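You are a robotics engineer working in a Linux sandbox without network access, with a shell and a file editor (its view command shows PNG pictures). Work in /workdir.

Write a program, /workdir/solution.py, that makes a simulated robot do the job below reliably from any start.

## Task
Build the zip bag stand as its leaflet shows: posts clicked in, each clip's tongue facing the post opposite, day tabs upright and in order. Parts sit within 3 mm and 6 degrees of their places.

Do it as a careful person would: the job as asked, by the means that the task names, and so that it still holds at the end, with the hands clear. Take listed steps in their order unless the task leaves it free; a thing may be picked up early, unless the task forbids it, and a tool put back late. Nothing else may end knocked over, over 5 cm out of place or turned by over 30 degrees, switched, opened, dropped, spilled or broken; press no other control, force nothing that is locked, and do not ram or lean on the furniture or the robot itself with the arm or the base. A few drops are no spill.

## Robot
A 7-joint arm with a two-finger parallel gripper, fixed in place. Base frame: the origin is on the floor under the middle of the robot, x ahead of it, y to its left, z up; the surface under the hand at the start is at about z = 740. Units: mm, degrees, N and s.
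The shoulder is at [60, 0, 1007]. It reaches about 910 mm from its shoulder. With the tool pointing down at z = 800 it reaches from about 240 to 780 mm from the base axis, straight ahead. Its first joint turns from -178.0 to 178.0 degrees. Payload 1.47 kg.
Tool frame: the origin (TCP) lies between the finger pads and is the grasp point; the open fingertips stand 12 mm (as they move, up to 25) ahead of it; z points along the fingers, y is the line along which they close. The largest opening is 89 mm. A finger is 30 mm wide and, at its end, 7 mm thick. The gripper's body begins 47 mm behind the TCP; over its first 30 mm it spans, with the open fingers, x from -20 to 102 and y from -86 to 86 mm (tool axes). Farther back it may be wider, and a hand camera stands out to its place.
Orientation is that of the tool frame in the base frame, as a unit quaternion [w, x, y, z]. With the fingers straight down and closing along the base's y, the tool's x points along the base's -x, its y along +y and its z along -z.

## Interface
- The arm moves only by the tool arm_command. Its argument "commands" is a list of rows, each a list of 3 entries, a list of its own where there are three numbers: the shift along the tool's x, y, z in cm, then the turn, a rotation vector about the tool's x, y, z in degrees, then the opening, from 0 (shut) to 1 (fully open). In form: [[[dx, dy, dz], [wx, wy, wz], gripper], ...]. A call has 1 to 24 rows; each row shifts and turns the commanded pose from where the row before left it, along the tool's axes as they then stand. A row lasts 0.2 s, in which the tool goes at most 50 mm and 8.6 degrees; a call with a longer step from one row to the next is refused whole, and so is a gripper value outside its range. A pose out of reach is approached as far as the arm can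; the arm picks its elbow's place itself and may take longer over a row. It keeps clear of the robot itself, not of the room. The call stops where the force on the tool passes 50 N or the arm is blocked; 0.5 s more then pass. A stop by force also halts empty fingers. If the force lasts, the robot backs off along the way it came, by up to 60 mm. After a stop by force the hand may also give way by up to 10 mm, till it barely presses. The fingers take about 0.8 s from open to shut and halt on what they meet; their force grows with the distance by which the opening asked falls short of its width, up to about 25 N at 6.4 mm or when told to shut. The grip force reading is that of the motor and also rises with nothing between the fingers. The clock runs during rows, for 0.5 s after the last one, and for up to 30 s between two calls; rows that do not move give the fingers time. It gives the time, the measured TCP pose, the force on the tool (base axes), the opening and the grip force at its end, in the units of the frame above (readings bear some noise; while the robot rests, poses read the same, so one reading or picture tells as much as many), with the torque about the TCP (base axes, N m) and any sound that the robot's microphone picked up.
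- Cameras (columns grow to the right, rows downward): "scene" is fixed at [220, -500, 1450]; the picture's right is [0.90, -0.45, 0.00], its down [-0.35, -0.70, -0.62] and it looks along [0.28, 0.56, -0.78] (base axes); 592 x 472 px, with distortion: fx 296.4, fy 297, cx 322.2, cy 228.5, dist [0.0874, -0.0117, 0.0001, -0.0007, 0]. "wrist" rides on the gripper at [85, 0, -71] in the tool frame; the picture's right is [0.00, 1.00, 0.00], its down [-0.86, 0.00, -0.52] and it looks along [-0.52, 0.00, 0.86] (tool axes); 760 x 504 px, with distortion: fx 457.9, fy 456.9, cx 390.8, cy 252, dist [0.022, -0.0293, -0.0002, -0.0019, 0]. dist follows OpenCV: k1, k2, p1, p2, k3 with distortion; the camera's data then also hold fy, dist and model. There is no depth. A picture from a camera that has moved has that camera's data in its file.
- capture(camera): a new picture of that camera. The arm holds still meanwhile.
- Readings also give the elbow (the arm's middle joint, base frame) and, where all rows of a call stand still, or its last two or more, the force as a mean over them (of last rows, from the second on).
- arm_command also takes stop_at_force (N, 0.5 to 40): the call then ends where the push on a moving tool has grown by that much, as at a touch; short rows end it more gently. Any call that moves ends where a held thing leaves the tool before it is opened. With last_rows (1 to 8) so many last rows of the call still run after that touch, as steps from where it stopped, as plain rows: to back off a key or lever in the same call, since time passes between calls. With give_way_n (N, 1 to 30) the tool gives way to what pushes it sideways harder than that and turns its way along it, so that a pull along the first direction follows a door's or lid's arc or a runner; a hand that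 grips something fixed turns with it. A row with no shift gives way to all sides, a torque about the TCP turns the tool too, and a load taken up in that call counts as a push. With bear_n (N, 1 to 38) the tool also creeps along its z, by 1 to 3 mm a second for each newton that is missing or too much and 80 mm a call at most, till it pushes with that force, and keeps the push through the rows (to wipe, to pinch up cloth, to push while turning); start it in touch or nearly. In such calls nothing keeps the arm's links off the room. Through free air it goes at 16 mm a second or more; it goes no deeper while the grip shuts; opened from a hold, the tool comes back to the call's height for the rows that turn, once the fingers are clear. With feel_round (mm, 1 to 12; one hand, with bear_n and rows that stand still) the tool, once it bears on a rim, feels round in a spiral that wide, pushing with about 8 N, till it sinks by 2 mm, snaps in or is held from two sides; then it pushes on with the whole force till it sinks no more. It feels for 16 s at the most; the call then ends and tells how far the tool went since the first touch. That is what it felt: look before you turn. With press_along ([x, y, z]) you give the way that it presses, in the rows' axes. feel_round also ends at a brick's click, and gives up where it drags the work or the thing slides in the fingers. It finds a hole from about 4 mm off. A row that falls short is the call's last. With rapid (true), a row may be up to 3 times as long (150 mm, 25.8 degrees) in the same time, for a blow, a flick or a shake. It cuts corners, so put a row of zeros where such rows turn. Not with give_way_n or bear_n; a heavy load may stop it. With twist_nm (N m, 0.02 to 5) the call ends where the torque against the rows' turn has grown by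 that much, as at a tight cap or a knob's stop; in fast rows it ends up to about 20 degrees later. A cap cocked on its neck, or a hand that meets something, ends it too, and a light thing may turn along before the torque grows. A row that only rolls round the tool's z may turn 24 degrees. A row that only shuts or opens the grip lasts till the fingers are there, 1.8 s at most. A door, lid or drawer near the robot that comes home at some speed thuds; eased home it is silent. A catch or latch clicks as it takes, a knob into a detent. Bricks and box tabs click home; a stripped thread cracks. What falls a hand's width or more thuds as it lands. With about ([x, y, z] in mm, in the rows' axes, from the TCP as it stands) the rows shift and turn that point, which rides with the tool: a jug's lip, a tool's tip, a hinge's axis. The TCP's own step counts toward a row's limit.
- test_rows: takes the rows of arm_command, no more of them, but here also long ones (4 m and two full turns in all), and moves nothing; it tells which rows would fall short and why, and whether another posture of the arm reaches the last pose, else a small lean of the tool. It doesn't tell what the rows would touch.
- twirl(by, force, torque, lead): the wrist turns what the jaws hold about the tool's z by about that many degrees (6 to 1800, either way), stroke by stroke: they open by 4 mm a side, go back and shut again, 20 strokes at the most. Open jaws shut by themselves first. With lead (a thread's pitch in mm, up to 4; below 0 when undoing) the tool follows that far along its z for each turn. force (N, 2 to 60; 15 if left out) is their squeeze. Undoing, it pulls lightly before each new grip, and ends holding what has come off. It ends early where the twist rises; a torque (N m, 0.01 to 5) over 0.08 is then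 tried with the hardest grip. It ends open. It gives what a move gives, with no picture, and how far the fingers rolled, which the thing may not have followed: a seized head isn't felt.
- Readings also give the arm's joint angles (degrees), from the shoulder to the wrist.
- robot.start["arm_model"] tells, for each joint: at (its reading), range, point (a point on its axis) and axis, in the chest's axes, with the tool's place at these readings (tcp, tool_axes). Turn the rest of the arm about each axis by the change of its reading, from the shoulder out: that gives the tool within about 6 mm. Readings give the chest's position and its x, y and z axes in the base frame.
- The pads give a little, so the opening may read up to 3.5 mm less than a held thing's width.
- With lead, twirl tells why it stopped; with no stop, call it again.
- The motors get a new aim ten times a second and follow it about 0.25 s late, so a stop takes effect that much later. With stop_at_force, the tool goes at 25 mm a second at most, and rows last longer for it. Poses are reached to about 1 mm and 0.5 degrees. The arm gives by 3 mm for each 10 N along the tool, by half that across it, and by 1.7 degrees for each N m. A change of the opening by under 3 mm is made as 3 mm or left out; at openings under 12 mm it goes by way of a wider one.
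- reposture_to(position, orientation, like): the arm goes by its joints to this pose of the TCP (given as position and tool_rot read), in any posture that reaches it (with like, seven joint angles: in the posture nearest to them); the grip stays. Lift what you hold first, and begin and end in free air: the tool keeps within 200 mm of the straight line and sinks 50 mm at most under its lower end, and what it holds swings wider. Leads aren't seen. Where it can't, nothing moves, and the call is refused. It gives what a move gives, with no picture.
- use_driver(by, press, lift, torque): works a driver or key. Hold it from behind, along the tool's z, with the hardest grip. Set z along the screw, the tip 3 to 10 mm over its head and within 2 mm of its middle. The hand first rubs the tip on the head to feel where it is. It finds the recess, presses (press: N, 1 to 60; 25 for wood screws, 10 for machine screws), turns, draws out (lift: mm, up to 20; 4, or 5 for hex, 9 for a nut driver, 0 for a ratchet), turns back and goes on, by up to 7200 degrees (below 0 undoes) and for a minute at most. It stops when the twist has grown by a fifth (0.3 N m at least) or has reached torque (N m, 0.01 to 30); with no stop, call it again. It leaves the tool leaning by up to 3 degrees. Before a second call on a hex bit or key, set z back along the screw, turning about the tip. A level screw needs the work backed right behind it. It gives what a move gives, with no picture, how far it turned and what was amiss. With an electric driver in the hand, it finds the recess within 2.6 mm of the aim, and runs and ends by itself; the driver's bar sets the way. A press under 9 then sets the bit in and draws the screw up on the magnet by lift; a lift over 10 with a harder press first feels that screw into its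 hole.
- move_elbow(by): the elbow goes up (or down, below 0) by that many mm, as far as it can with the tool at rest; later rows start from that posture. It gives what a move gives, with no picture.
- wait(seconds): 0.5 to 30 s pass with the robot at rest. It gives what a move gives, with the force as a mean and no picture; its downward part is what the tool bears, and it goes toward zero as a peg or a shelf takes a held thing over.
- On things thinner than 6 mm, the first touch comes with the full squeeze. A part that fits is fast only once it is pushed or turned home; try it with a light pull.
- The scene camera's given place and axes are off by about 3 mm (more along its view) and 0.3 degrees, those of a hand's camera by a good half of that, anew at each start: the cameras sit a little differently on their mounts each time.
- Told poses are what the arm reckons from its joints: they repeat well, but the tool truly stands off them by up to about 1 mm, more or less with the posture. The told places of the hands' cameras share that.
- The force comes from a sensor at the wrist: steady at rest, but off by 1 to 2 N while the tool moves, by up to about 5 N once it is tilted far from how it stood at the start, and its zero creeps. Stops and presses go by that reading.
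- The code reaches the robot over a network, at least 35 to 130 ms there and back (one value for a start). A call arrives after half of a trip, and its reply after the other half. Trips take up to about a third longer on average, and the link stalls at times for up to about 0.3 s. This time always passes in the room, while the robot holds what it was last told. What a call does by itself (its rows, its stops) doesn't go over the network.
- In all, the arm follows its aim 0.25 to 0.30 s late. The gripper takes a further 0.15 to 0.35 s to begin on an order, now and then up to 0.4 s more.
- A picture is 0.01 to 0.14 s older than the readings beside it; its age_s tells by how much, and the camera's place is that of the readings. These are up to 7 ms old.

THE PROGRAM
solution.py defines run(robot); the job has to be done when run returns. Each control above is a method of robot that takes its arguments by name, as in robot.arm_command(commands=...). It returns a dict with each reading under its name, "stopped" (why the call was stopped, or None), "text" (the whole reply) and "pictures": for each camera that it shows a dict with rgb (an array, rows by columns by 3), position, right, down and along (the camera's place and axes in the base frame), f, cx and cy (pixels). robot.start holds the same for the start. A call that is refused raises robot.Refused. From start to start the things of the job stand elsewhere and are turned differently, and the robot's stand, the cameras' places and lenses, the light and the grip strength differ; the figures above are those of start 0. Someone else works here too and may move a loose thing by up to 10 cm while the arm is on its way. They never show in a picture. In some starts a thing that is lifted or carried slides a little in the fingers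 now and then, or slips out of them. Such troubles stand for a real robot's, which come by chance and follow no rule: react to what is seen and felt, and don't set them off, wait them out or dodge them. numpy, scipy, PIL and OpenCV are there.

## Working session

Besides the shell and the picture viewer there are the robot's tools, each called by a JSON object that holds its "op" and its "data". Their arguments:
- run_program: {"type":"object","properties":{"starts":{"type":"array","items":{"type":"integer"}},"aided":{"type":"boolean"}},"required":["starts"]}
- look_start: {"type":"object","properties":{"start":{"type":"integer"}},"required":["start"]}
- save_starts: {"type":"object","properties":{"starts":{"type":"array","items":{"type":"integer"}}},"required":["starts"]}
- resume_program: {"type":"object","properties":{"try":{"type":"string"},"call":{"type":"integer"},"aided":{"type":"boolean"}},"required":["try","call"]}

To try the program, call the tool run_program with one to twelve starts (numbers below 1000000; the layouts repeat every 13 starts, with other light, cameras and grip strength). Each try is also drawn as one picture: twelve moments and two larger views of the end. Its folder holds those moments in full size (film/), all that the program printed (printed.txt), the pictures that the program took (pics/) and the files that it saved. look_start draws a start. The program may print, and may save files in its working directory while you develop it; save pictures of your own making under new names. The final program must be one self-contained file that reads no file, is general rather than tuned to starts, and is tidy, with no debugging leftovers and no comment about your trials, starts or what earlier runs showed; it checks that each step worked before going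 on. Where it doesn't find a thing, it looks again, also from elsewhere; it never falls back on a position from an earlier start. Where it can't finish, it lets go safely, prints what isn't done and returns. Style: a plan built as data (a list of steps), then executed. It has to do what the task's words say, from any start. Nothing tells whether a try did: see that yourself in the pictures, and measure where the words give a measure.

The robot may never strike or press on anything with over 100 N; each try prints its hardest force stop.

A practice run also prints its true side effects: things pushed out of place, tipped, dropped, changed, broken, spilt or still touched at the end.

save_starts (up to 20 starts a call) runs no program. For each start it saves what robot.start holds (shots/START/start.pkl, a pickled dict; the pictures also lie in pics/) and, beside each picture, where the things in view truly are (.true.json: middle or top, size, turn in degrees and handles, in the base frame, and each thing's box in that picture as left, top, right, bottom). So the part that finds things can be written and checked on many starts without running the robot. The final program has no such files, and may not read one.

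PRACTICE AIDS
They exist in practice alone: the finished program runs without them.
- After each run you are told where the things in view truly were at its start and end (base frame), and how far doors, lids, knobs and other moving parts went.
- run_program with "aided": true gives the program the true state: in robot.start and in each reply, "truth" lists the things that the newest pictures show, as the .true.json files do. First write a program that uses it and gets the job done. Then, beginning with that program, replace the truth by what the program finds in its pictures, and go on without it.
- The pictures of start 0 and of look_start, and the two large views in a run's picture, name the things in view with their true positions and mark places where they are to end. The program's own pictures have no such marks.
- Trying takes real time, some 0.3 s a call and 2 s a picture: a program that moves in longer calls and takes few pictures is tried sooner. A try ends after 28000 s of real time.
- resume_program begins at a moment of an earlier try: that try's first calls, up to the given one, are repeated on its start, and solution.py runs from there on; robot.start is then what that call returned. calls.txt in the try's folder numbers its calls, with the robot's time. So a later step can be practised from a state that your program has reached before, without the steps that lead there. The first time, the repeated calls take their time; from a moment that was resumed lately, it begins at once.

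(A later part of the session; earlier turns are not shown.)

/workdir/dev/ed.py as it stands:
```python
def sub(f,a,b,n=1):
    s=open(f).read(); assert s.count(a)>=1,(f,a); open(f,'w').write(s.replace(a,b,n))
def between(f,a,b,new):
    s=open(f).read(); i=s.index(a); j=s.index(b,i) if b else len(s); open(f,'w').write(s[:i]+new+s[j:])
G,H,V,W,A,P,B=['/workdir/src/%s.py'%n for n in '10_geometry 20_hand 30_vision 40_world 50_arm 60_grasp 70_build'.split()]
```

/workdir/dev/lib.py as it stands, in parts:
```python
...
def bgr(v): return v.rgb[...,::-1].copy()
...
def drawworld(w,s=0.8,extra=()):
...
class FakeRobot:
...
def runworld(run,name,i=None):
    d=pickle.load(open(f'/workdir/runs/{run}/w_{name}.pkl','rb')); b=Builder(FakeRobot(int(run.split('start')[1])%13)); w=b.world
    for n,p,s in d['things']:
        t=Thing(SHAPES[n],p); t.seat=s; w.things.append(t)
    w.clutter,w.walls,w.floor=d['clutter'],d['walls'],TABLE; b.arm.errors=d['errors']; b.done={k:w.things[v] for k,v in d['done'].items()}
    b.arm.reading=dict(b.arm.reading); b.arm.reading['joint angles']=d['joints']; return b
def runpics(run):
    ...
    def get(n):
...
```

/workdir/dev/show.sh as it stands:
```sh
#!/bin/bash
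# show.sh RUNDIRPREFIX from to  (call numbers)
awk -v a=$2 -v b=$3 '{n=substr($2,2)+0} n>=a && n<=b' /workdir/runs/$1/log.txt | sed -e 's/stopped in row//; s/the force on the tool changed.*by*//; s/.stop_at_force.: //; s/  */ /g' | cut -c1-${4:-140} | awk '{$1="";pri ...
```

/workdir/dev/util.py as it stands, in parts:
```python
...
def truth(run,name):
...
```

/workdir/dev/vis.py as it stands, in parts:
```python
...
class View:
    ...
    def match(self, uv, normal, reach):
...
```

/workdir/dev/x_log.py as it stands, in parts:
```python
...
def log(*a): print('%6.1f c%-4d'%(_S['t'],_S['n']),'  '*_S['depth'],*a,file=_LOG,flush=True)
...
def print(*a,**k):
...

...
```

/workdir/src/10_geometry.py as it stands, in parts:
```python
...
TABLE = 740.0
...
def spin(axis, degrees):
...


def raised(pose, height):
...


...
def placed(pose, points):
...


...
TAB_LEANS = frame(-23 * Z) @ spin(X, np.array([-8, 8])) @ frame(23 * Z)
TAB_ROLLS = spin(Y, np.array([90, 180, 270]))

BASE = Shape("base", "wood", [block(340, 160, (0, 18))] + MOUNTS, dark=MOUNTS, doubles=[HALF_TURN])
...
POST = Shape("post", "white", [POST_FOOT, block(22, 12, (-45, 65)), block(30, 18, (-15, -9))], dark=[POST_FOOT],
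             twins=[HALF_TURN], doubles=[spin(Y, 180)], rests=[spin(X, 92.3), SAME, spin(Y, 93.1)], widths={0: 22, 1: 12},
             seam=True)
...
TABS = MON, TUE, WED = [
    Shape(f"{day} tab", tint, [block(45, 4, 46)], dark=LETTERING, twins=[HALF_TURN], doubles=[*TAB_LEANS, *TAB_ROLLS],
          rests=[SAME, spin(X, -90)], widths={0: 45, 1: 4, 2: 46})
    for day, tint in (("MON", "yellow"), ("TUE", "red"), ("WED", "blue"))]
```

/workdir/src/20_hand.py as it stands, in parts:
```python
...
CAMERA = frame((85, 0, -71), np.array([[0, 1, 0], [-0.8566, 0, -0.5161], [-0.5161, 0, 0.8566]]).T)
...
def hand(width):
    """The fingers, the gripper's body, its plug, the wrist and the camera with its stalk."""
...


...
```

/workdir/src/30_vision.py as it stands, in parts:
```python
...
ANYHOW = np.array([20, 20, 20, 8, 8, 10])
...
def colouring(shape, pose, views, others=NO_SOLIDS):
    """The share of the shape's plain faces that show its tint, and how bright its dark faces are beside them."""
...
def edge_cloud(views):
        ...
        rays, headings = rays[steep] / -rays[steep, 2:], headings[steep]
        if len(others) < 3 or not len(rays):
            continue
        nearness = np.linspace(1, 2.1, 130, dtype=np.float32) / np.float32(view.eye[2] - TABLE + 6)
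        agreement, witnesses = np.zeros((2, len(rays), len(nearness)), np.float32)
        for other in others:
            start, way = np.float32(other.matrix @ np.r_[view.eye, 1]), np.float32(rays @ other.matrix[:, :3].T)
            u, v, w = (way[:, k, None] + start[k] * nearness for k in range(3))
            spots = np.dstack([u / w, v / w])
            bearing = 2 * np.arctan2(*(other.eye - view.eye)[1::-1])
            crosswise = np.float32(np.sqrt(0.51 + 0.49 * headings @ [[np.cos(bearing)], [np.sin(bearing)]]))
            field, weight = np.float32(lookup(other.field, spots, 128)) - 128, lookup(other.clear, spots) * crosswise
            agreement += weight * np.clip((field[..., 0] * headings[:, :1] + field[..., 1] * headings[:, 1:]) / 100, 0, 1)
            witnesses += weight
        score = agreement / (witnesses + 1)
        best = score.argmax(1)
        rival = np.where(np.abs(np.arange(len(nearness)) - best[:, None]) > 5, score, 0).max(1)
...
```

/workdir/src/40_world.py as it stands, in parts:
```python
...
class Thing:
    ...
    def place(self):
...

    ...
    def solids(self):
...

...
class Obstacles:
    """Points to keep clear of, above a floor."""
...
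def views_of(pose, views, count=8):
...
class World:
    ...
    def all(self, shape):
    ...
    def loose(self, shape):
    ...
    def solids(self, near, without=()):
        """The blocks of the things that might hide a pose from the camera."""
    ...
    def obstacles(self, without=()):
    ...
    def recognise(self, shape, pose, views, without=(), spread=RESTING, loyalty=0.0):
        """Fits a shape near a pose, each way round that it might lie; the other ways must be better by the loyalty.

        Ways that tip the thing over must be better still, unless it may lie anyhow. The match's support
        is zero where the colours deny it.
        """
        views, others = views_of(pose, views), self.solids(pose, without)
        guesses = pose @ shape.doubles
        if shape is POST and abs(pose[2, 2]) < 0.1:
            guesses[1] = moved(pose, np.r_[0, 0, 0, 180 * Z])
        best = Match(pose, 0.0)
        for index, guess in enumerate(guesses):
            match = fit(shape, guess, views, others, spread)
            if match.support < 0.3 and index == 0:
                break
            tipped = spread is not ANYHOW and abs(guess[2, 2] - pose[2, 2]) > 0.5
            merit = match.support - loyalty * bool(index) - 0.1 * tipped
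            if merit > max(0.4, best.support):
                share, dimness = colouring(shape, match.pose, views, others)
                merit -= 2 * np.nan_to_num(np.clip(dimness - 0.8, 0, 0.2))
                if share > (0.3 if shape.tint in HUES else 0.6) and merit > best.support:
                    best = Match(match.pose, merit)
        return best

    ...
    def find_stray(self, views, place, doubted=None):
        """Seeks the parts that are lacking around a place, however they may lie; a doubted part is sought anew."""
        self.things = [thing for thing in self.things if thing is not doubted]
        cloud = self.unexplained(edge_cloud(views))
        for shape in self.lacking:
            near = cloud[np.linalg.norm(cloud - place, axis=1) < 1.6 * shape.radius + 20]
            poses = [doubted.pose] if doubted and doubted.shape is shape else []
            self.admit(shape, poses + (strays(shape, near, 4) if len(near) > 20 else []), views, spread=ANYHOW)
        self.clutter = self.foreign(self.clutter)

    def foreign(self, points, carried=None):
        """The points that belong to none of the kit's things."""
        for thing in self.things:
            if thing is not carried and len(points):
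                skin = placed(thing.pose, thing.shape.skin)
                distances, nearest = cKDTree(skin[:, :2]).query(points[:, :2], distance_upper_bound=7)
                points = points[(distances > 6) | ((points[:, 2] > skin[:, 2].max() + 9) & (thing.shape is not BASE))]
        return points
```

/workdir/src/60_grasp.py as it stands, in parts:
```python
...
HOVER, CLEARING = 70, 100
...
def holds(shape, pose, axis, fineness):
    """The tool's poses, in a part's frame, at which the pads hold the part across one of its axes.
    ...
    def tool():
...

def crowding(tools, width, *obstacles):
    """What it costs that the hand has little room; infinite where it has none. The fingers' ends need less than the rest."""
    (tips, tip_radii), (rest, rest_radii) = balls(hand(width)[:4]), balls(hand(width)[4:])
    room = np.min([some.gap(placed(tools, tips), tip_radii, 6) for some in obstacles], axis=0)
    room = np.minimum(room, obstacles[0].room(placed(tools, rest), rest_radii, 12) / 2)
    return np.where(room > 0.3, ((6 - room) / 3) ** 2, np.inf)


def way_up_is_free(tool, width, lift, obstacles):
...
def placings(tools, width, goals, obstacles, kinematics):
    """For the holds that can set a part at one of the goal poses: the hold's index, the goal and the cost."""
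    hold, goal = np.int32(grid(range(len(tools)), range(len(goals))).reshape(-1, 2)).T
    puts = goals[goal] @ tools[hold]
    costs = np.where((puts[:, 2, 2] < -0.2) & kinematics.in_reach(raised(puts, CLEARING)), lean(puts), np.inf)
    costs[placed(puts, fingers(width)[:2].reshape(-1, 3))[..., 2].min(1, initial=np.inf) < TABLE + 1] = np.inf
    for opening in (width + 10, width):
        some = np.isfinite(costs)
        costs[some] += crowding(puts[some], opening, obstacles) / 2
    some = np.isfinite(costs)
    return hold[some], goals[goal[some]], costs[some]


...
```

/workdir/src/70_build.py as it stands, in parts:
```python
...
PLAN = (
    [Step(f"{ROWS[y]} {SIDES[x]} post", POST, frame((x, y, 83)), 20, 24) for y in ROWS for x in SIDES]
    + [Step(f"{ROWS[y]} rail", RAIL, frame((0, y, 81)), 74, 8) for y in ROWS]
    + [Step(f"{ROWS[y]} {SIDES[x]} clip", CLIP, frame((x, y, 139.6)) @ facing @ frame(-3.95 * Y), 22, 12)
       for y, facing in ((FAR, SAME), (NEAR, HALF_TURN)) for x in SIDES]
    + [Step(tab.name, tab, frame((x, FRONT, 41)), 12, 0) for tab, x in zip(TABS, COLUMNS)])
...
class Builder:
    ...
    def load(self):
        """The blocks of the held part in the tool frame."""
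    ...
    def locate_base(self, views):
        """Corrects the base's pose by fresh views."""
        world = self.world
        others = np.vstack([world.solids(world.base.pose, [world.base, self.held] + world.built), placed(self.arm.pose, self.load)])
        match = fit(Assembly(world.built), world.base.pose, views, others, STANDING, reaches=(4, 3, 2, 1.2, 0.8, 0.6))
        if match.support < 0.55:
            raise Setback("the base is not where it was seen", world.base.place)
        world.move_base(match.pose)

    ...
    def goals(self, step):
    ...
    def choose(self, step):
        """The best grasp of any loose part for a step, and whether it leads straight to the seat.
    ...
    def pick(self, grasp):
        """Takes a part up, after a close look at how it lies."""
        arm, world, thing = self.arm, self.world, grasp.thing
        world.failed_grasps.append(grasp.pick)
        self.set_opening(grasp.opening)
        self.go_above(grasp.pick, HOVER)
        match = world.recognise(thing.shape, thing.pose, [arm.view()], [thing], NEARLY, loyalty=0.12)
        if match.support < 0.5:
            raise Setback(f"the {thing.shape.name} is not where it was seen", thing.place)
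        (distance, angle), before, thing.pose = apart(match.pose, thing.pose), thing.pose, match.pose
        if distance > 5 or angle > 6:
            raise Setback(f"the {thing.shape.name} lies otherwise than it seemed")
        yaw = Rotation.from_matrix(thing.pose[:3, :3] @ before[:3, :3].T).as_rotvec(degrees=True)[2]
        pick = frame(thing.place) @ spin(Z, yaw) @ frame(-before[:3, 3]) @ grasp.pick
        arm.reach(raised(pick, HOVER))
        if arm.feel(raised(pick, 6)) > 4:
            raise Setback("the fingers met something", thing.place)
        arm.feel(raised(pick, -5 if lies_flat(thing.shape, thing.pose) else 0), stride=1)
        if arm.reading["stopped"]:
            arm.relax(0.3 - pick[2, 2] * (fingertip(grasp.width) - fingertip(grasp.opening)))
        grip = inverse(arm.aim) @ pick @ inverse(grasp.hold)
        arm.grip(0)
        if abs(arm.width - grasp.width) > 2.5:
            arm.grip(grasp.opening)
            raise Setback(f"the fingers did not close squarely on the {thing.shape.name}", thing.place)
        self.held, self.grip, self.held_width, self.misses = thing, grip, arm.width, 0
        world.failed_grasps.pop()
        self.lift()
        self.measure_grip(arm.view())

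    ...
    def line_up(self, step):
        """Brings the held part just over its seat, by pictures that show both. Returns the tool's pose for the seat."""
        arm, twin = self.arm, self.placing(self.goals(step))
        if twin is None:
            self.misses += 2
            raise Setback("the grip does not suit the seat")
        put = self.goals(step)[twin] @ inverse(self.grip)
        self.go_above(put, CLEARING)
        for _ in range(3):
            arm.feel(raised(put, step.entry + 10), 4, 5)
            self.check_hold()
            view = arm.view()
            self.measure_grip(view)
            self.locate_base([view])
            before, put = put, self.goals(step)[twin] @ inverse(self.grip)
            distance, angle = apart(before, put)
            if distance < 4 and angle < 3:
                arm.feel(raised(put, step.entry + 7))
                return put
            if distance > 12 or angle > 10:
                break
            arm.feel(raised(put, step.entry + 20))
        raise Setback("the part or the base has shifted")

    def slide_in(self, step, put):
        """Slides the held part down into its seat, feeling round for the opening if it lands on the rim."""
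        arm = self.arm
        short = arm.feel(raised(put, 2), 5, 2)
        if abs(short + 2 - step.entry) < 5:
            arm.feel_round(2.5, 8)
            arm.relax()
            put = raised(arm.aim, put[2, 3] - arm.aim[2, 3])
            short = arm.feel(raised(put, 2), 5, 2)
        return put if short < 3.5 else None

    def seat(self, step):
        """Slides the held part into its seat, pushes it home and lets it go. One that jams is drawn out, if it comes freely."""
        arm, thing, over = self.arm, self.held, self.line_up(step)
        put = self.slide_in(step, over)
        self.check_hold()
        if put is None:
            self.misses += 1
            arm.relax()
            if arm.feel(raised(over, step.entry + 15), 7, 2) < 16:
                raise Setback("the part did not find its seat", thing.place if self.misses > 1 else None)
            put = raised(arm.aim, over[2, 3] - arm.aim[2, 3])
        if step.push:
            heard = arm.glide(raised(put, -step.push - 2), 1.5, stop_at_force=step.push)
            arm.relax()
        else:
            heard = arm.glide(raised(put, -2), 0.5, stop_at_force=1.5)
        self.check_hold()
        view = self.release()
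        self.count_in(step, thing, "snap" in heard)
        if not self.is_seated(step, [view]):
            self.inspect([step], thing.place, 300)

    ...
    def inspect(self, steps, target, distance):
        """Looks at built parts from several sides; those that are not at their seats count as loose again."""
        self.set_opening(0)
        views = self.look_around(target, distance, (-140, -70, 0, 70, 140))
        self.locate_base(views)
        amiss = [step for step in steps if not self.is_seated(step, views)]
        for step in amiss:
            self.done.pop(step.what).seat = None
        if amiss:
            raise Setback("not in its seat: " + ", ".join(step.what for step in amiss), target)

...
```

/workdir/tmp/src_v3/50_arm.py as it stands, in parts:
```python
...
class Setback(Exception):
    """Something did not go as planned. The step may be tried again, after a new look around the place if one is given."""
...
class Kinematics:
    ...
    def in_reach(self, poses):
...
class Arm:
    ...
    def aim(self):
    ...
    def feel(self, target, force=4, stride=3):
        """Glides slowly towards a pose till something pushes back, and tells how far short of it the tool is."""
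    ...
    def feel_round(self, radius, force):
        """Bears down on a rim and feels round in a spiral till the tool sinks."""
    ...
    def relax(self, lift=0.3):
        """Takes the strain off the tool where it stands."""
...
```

View /workdir/tmp/a.png

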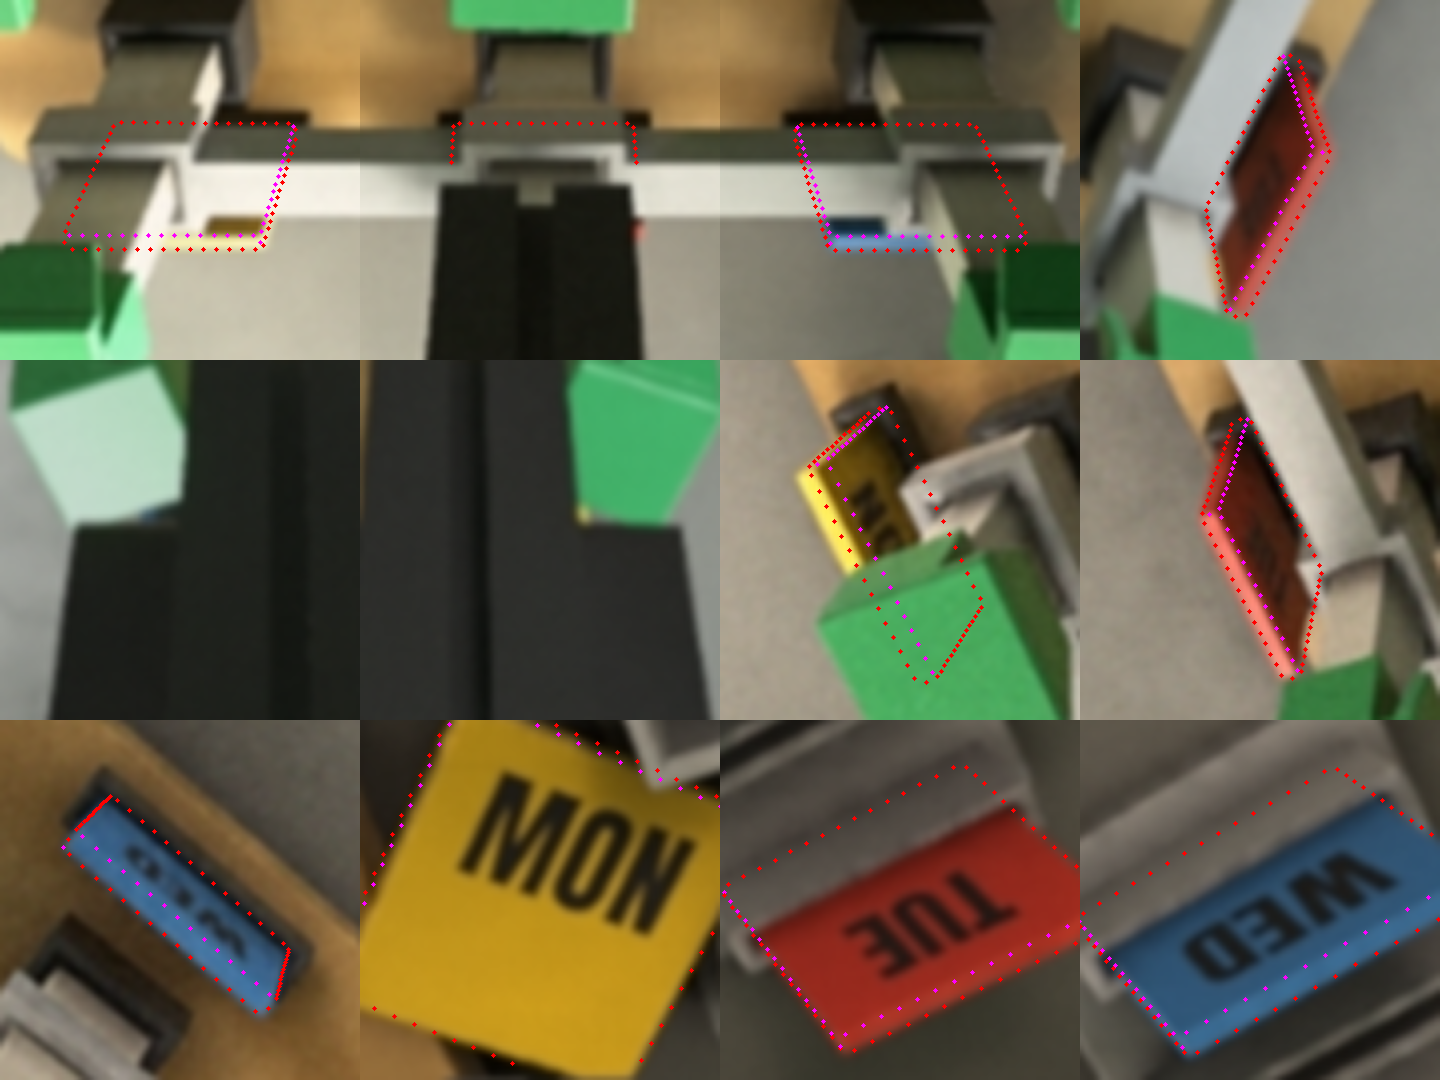

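```bash
cd /workdir/dev; python3 - <<'E'
from ed import *
sub(G,"TAB_ROLLS = spin(Y, np.array([90, 180, 270]))\n","")
sub(G,"doubles=[*TAB_LEANS, *TAB_ROLLS],","doubles=TAB_LEANS,")
sub(W,'''                merit -= 2 * np.nan_to_num(np.clip(dimness - 0.8, 0, 0.2))
''','''                merit -= 2 * np.nan_to_num(np.clip(dimness - 0.8, 0, 0.2)) * (shape is POST)
''')
sub(W,'''spread=ANYHOW)
        self.clutter = self.foreign(self.clutter)
''','''spread=ANYHOW)
            for tab in self.all(shape) if shape in TABS else []:
                self.read_lettering(tab, views)
        self.clutter = self.foreign(self.clutter)

    def read_lettering(self, tab, views):
        """Turns a tab's pose about its face till the lettering lies where the views show it."""
        poses, others = tab.pose @ spin(Y, np.arange(0.0, 360, 90)), self.solids(tab.pose, [tab])
        dimness = np.nan_to_num([colouring(tab.shape, pose, views, others)[1] for pose in poses], nan=1)
        tab.pose = poses[(dimness - 0.08 * poses[:, 2, 2]).argmin()]
''')
sub(V,"spots = np.dstack([u / w, v / w])","spots = np.dstack([u, v]) / np.maximum(w, 1e-3)[..., None]")
sub(P,'''    costs[placed(puts, fingers''','''    costs += 5 * ~looks_down(puts)
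    costs[placed(puts, fingers''')
sub(P,"def crowding(",'''def looks_down(tools):
    """Whether the hand camera shows what lies under the tool."""
    return (tools @ CAMERA)[..., 2, 2] < -0.47


def crowding(''')
sub(B,'''            self.locate_base([view])
            before''','''            if looks_down(put):
                self.locate_base([view])
            before''')
sub(B,'''        if match.support < 0.55:
            raise Setback("the base''','''        if match.support < 0.5:
            self.misses += 1
            raise Setback("the base''')
between(B,"    def slide_in(","    def seat(",'''    def slide_in(self, step, put):
        """Slides the held part down, feeling round for the way if it catches. Returns the seat's pose if it got well in."""
        arm = self.arm
        arm.feel(raised(put, 2), 5, 2)
        if 5 < arm.pose[2, 3] - put[2, 3] < step.entry + 5:
            arm.feel_round(2.5, 8)
            arm.relax()
            put = raised(arm.aim, put[2, 3] - arm.aim[2, 3])
            if arm.pose[2, 3] - put[2, 3] > 5:
                arm.feel(raised(put, 2), 5, 2)
        return put if arm.pose[2, 3] - put[2, 3] < max(5, step.entry / 2) else None

''')
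sub(B,'''        if abs(arm.width - grasp.width) > 2.5:
''','''        if not -2.5 < arm.width - grasp.width < 5:
''')
sub(B,"thing, grip, arm.width, 0","thing, grip, grasp.width, 0")
sub(B,"(-140, -70, 0, 70, 140))\n        self.locate_base","(-160, -115, -60, 0, 60, 115, 160))\n        self.locate_base")
E
cat > t40.py <<'E'
from lib import *
ims=[]
for run,k in (('020_start16',7),('020_start26',7),('020_start31',14)):
    b=runworld(run,'end'); w=b.world; t=w.loose(PLAN[k].shape)[0]
    im=drawworld(w,1.6,[(t.solids,(0,0,255))]); u=int((650-t.place[1])*1.6); v=int((1100-t.place[0])*1.6); ims.append(im[v-250:v+250,u-270:u+270])
    shape,pose=t.shape,t.pose; others,own=w.obstacles([t]),Obstacles(placed(pose,shape.skin),TABLE)
    for axis,width in shape.widths.items():
        if abs(pose[2,axis])>.5: continue
        tools,c,hc=holds(shape,pose,axis,1); hold,goal,pc=placings(tools,width,b.goals(PLAN[k]),others,b.arm.kinematics)
        cr=crowding(pose@tools,width+6,others,own); ok=np.isfinite(cr)
        print(run,axis,'holds',len(tools),'pickable',ok.sum(),'placeable',len(set(hold)),'both',ok[list(set(hold))].sum(),'free way',sum(way_up_is_free(x,width+6,HOVER,others) for x in pose@tools[ok]),'reach',b.arm.kinematics.in_reach(raised(pose@tools[ok],HOVER)).sum(),pose[:3,2])
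cv2.imwrite('../tmp/a.png',np.hstack(ims))
E
python3 t40.py
```

```text
020_start16 1 holds 352 pickable 0 placeable 168 both 0 free way 0 reach 0 [-0.02 -0.01  1.  ]
020_start26 1 holds 350 pickable 0 placeable 168 both 0 free way 0 reach 0 [-0.01 -0.    1.  ]
020_start31 0 holds 52 pickable 0 placeable 1 both 0 free way 0 reach 0 [-0.7   0.7  -0.15]
020_start31 2 holds 26 pickable 0 placeable 0 both 0 free way 0 reach 0 [-0.7   0.7  -0.15]
```

View /workdir/tmp/a.png

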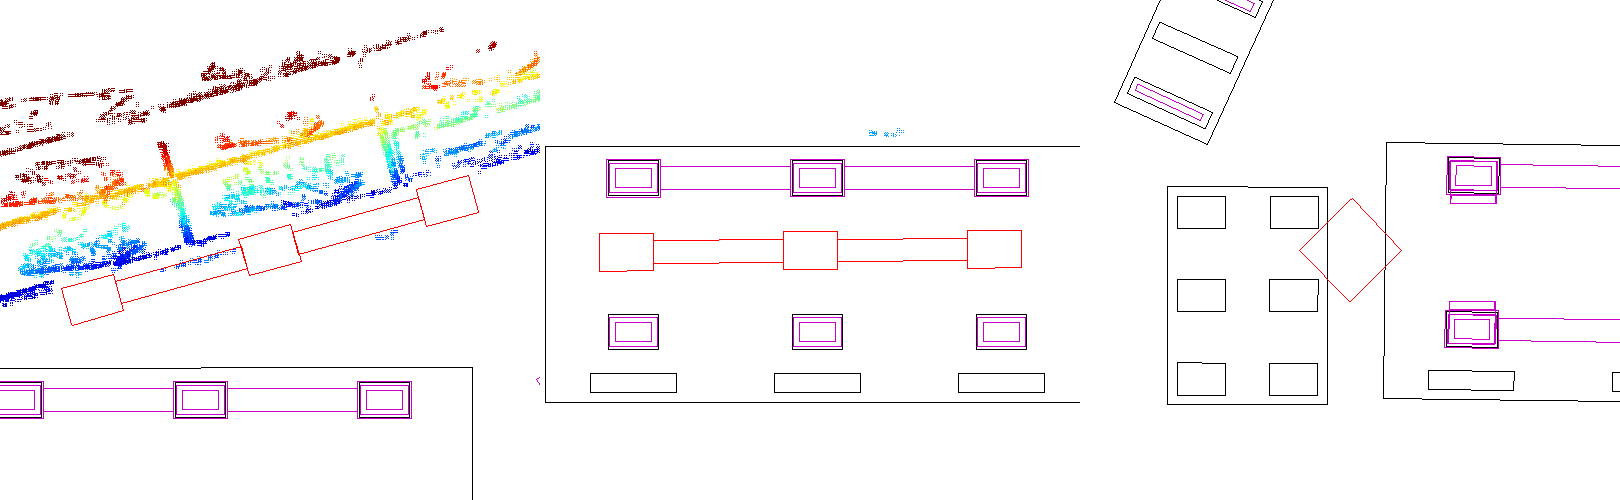

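```bash
cd /workdir; ls runs/020_start16/film | head -20; python3 - <<'E'
import cv2,glob,numpy as np
F=sorted(glob.glob('runs/020_start16/film/*'))
ims=[cv2.imread(f) for f in (F[0],F[3],F[4],F[-1])]; print([i.shape for i in ims])
h=min(i.shape[0] for i in ims); ims=[cv2.resize(i,(760,606)) for i in ims]
cv2.imwrite('tmp/a.png',np.vstack([np.hstack(ims[:2]),np.hstack(ims[2:])]))
E
dev/show.sh 020_start16 250 264 130
```

```text
00_0s.png
01_50s.png
02_74s.png
03_140s.png
04_181s.png
05_255s.png
06_322s.png
07_442s.png
08_547s.png
09_766s.png
10_897s.png
11_1012s.png
[(400, 640, 3), (400, 640, 3), (400, 640, 3), (400, 640, 3)]
 c251 glide -> short [0.7 0.1 0.3] F[ 0.8 0.4 -0.2] w22.1 {4}
 c252 measure_grip -> pic 68 sup 0.88 d[0.08, -0.06, -0.08] r[-0.0, 1.4, 0.0]
 c252 locate_base -> sup 0.86 d[0.05, -0.04, -0.24] r[0.0, 0.0, -0.0]
 c253 glide -> short [ 0.9 -0.7 -0.6] F[ 0.5 0.3 -0.5] w22.1 {4}
 c254 glide -> short [ 1. 0.1 -0.7] F[ 1.1 0.2 -0.5] w22.1 {5}
 c255 glide -> short [ -0.3 -0.2 -25.2] F[ 2.8 0.4 -0.6] w22.1 {24} STOP 15: snap
 c256 release
 c257 grip -> 32.1: 32.0 F[ 0.7 0.2 -0.5]
 c258 glide -> short [ 0.9 -0.2 0.8] F[ 0.7 0.7 -0.5] w32.0 {8}
 c260 glide -> short [ 1. -0.7 -0.1] F[ 0.8 0.7 -0.3] w32.0 {8}
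 c260 is_seated -> front right post True sup 0.90 d[0.71, -0.08, -0.11] r[-0.1, 0.4, -0.0]
 c260 do ======== back rail cpu 68 rss 344
 c260 choose -> direct at [ 720. -257. 747.] cost 0.6 tilt 1/0 open 28/14
 c260 pick
 c261 grip -> 28.0: 27.9 F[ 0.5 0.5 -0.3]
 c264 recognise -> pic 70 rail sup 0.00 d[0.0, 0.0, 0.0] r[0.0, 0.0, 0.0]
 c264 !! pick SETBACK the rail is not where it was seen
 c264 recover
```

View /workdir/tmp/a.png

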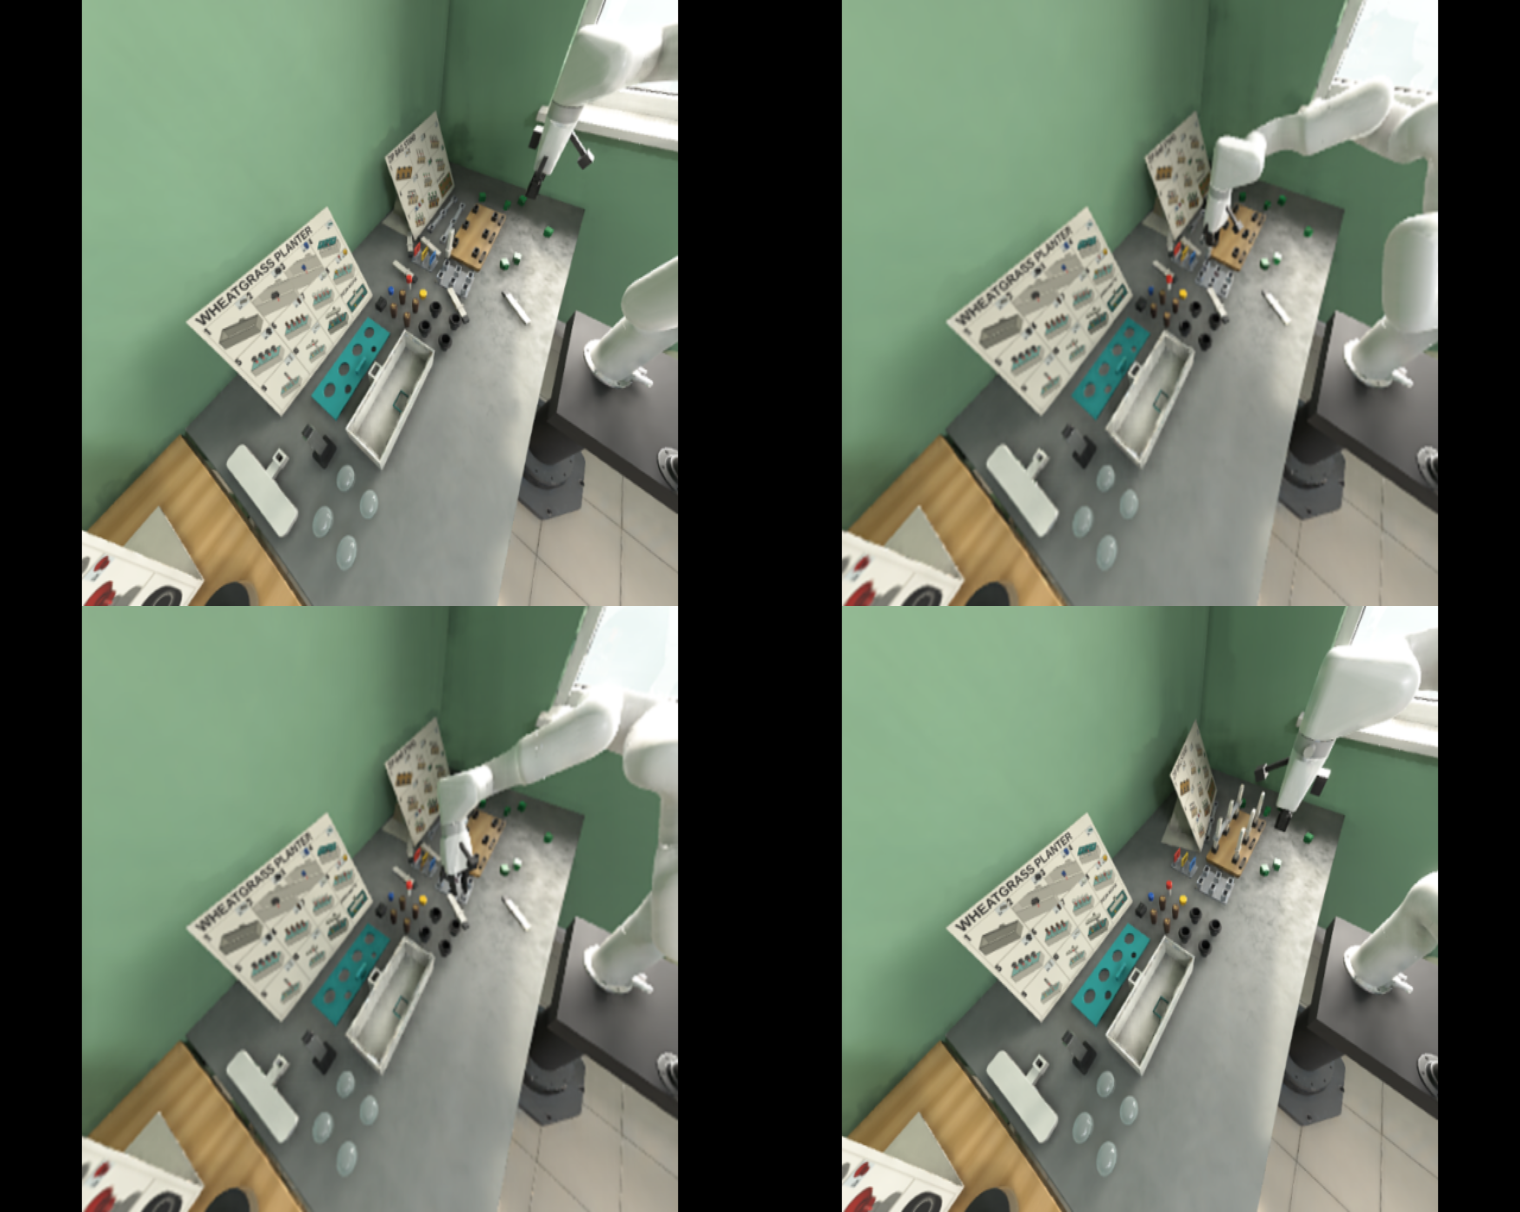

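```bash
cd /workdir; python3 - <<'E'
import cv2,glob,numpy as np
F=sorted(glob.glob('runs/020_start16/film/*'))
ims=[cv2.resize(cv2.imread(f)[50:180,280:440],None,fx=2.4,fy=2.4,interpolation=cv2.INTER_CUBIC) for f in F]
cv2.imwrite('tmp/a.png',np.vstack([np.hstack(ims[k:k+4]) for k in (0,4,8)]))
E
grep -E "choose ->|=====" runs/020_start16/log.txt | head -18 | cut -c1-120; sed -n '260,266p' runs/020_start16/calls.txt | cut -c1-260; ls runs/020_start16; python3 -c "
import json;d=json.load(open('runs/020_start16/truth.json'));print({k:type(v) for k,v in d.items()})"
```

```text
  98.6 c86    do ======== back left post cpu 44 rss 344
  98.6 c86      choose -> direct at [652. -62. 804.] cost 0.3 tilt 0/0 open 36/22
 171.4 c108   do ======== back middle post cpu 49 rss 344
 171.4 c108     choose -> direct at [530.  95. 750.] cost 3.6 tilt 30/60 open 36/22
 220.6 c130   do ======== back right post cpu 53 rss 344
 220.6 c130     choose -> direct at [753. -78. 749.] cost 4.2 tilt 32/60 open 36/22
 271.4 c155   do ======== front left post cpu 56 rss 344
 271.4 c155     choose -> direct at [347. -19. 749.] cost 6.8 tilt 17/75 open 36/22
 315.6 c178   do ======== front middle post cpu 59 rss 344
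 315.6 c178     choose -> RELAY at [776.  89. 749.] cost 1.2 tilt 13/13 open 36/22
 361.4 c198     choose -> direct at [381.   1. 748.] cost 2.6 tilt 47/45 open 36/22
 405.5 c219   do ======== front right post cpu 64 rss 344
 405.5 c219     choose -> RELAY at [829. -36. 752.] cost 2.4 tilt 28/28 open 36/22
 451.4 c239     choose -> direct at [379.  -0. 749.] cost 2.7 tilt 47/45 open 36/22
 499.1 c260   do ======== back rail cpu 68 rss 344
 499.1 c260     choose -> direct at [ 720. -257.  747.] cost 0.6 tilt 1/0 open 28/14
 547.3 c293   do ======== back rail cpu 78 rss 344
 547.3 c293     choose -> direct at [ 708. -259.  747.] cost 4.1 tilt 15/15 open 20/14
260 501.3 s arm_command
261 504.0 s reposture_to
262 506.8 s reposture_to
263 506.9 s capture
264 507.9 s arm_command
265 511.2 s arm_command
266 512.8 s arm_command
calls.txt
caps.jsonl
film
film.png
log.txt
pics
printed.txt
solution.py
w_back_left_post.pkl
w_back_middle_post.pkl
w_back_rail.pkl
w_back_right_post.pkl
w_end.pkl
w_front_left_post.pkl
w_front_middle_post.pkl
w_front_rail.pkl
w_front_right_post.pkl
w_s137.pkl
w_s82.pkl
w_s83.pklTraceback (most recent call last):
  File "<string>", line 2, in <module>
    import json;d=json.load(open('runs/020_start16/truth.json'));print({k:type(v) for k,v in d.items()})
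                            ~~~~^^^^^^^^^^^^^^^^^^^^^^^^^^^^^^^
FileNotFoundError: [Errno 2] No such file or directory: 'runs/020_start16/truth.json'
```

View /workdir/tmp/a.png

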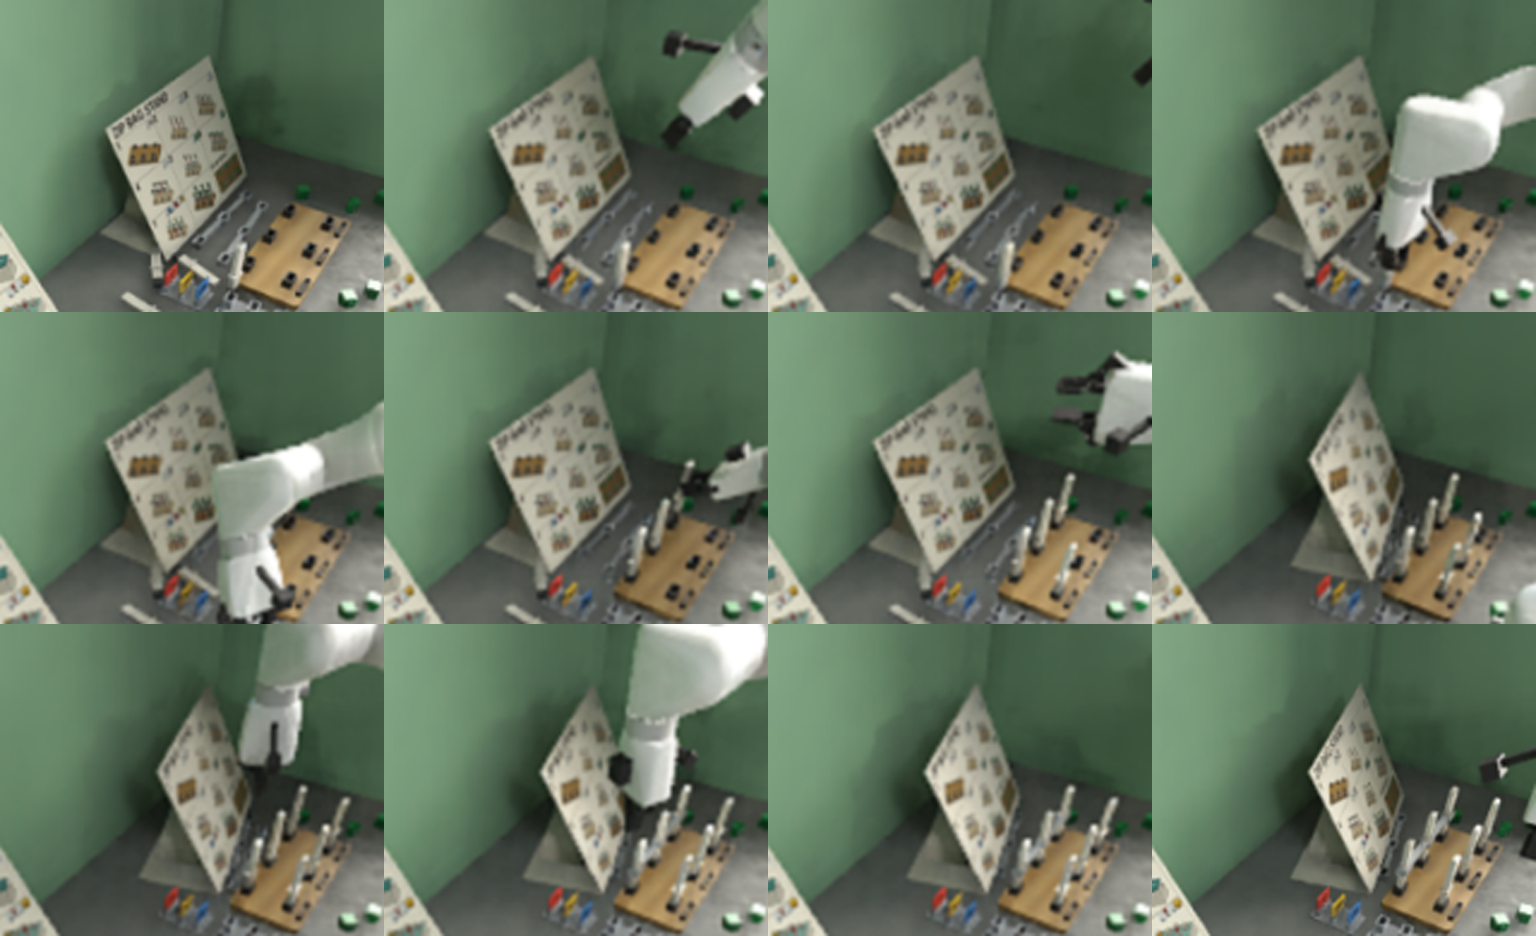

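```bash
cd /workdir; dev/show.sh 020_start16 219 236 130; sed -n '219,234p' runs/020_start16/calls.txt | tr '\n' ';'; cd dev; cat > t41.py <<'E'
from lib import *
import re
run='020_start16'; b=runworld(run,'front_right_post'); w=b.world; t=w.loose(POST)[0]; get=runpics(run)
n=[int(re.search(r'pic (\d+)',l).group(1)) for l in open(f'../runs/{run}/log.txt') if 'pic ' in l and 219<=int(l.split()[1][1:])<=232]; print(n)
g,d=b.choose(PLAN[5]); print(g.pick,g.cost)
im=drawworld(w,2,[(placed(g.pick,hand(g.opening)),(0,0,255))]); u=int((650-t.place[1])*2); v=int((1100-t.place[0])*2)
cv2.imwrite('../tmp/a.png',np.vstack([np.hstack([bgr(get(k)) for k in n[:2]]),np.hstack([im[v-252:v+252,u-380:u+380],bgr(views_of(t.pose,[get(k) for k in range(1,36)])[0])])]))
E
python3 t41.py
```

```text
 c219 glide -> short [ 0.2 -0.7 -0.4] F[ 1. 0.6 -0.2] w32.0 {8}
 c219 is_seated -> front middle post True sup 0.86 d[0.69, -0.25, -0.28] r[-0.2, 0.3, 0.3]
 c219 do ======== front right post cpu 64 rss 344
 c219 choose -> RELAY at [829. -36. 752.] cost 2.4 tilt 28/28 open 36/22
 c219 pick
 c220 grip -> 36.0: 36.0 F[ 1. 0.5 -0.3]
 c223 recognise -> pic 63 post sup 0.61 d[-0.05, -1.15, -0.05] r[-0.0, -0.0, -0.2]
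 c225 glide -> short [ 0.8 -1. 0.2] F[ 0.9 0.1 -0.7] w36.0 {4}
 c226 glide -> short [ 0.4 -1.1 -0.8] F[-0.1 0.5 1. ] w36.0 {4}
 c227 grip -> 0.0: 22.4 F[0. 0.1 2.3]
 c227 lift
 c228 glide -> short [ 0.7 -0.4 -0.9] F[ 0.4 0.9 -1.8] w22.4 {6}
 c229 glide -> short [ 0.5 0.1 -0.1] F[ 0.6 -0.1 -0.9] w22.4 {10}
 c230 measure_grip -> pic 64 sup 0.25 d[-1.94, -0.06, 1.1] r[0.1, 1.4, -0.1]
 c230 lay_down
 c231 glide -> short [ 0.9 -0.7 -0.4] F[ 0.9 0.7 -0.8] w22.1 {8}
 c234 glide -> short [ 0.3 -0.4 0. ] F[ 0.6 0.2 -0.6] w22.1 {4}
 c235 glide -> short [ 0.4 -0.4 -4.2] F[ 0.9 0.2 -0.1] w22.1 {2} STOP 7:
 c235 release
 c236 grip -> 32.4: 32.0 F[ 0.8 0.2 -0.2]
219 408.3 s arm_command;220 410.2 s reposture_to;221 411.9 s reposture_to;222 412.0 s capture;223 413.1 s arm_command;224 418.1 s arm_command;225 420.1 s arm_command;226 421.3 s arm_command;227 424.5 s arm_command;228 428.9 s arm_command;229 428.9 s capture;230 431.7 s arm_command;231 434.7 s reposture_to;232 440.1 s arm_command;233 442.5 s arm_command;234 444.5 s arm_command;[63, 64]
[[  0.51  -0.81   0.28 832.81]
 [ -0.72  -0.58  -0.38 -41.23]
 [  0.47  -0.    -0.88 773.6 ]
 [  0.     0.     0.     1.  ]] 2.393194393777608
```

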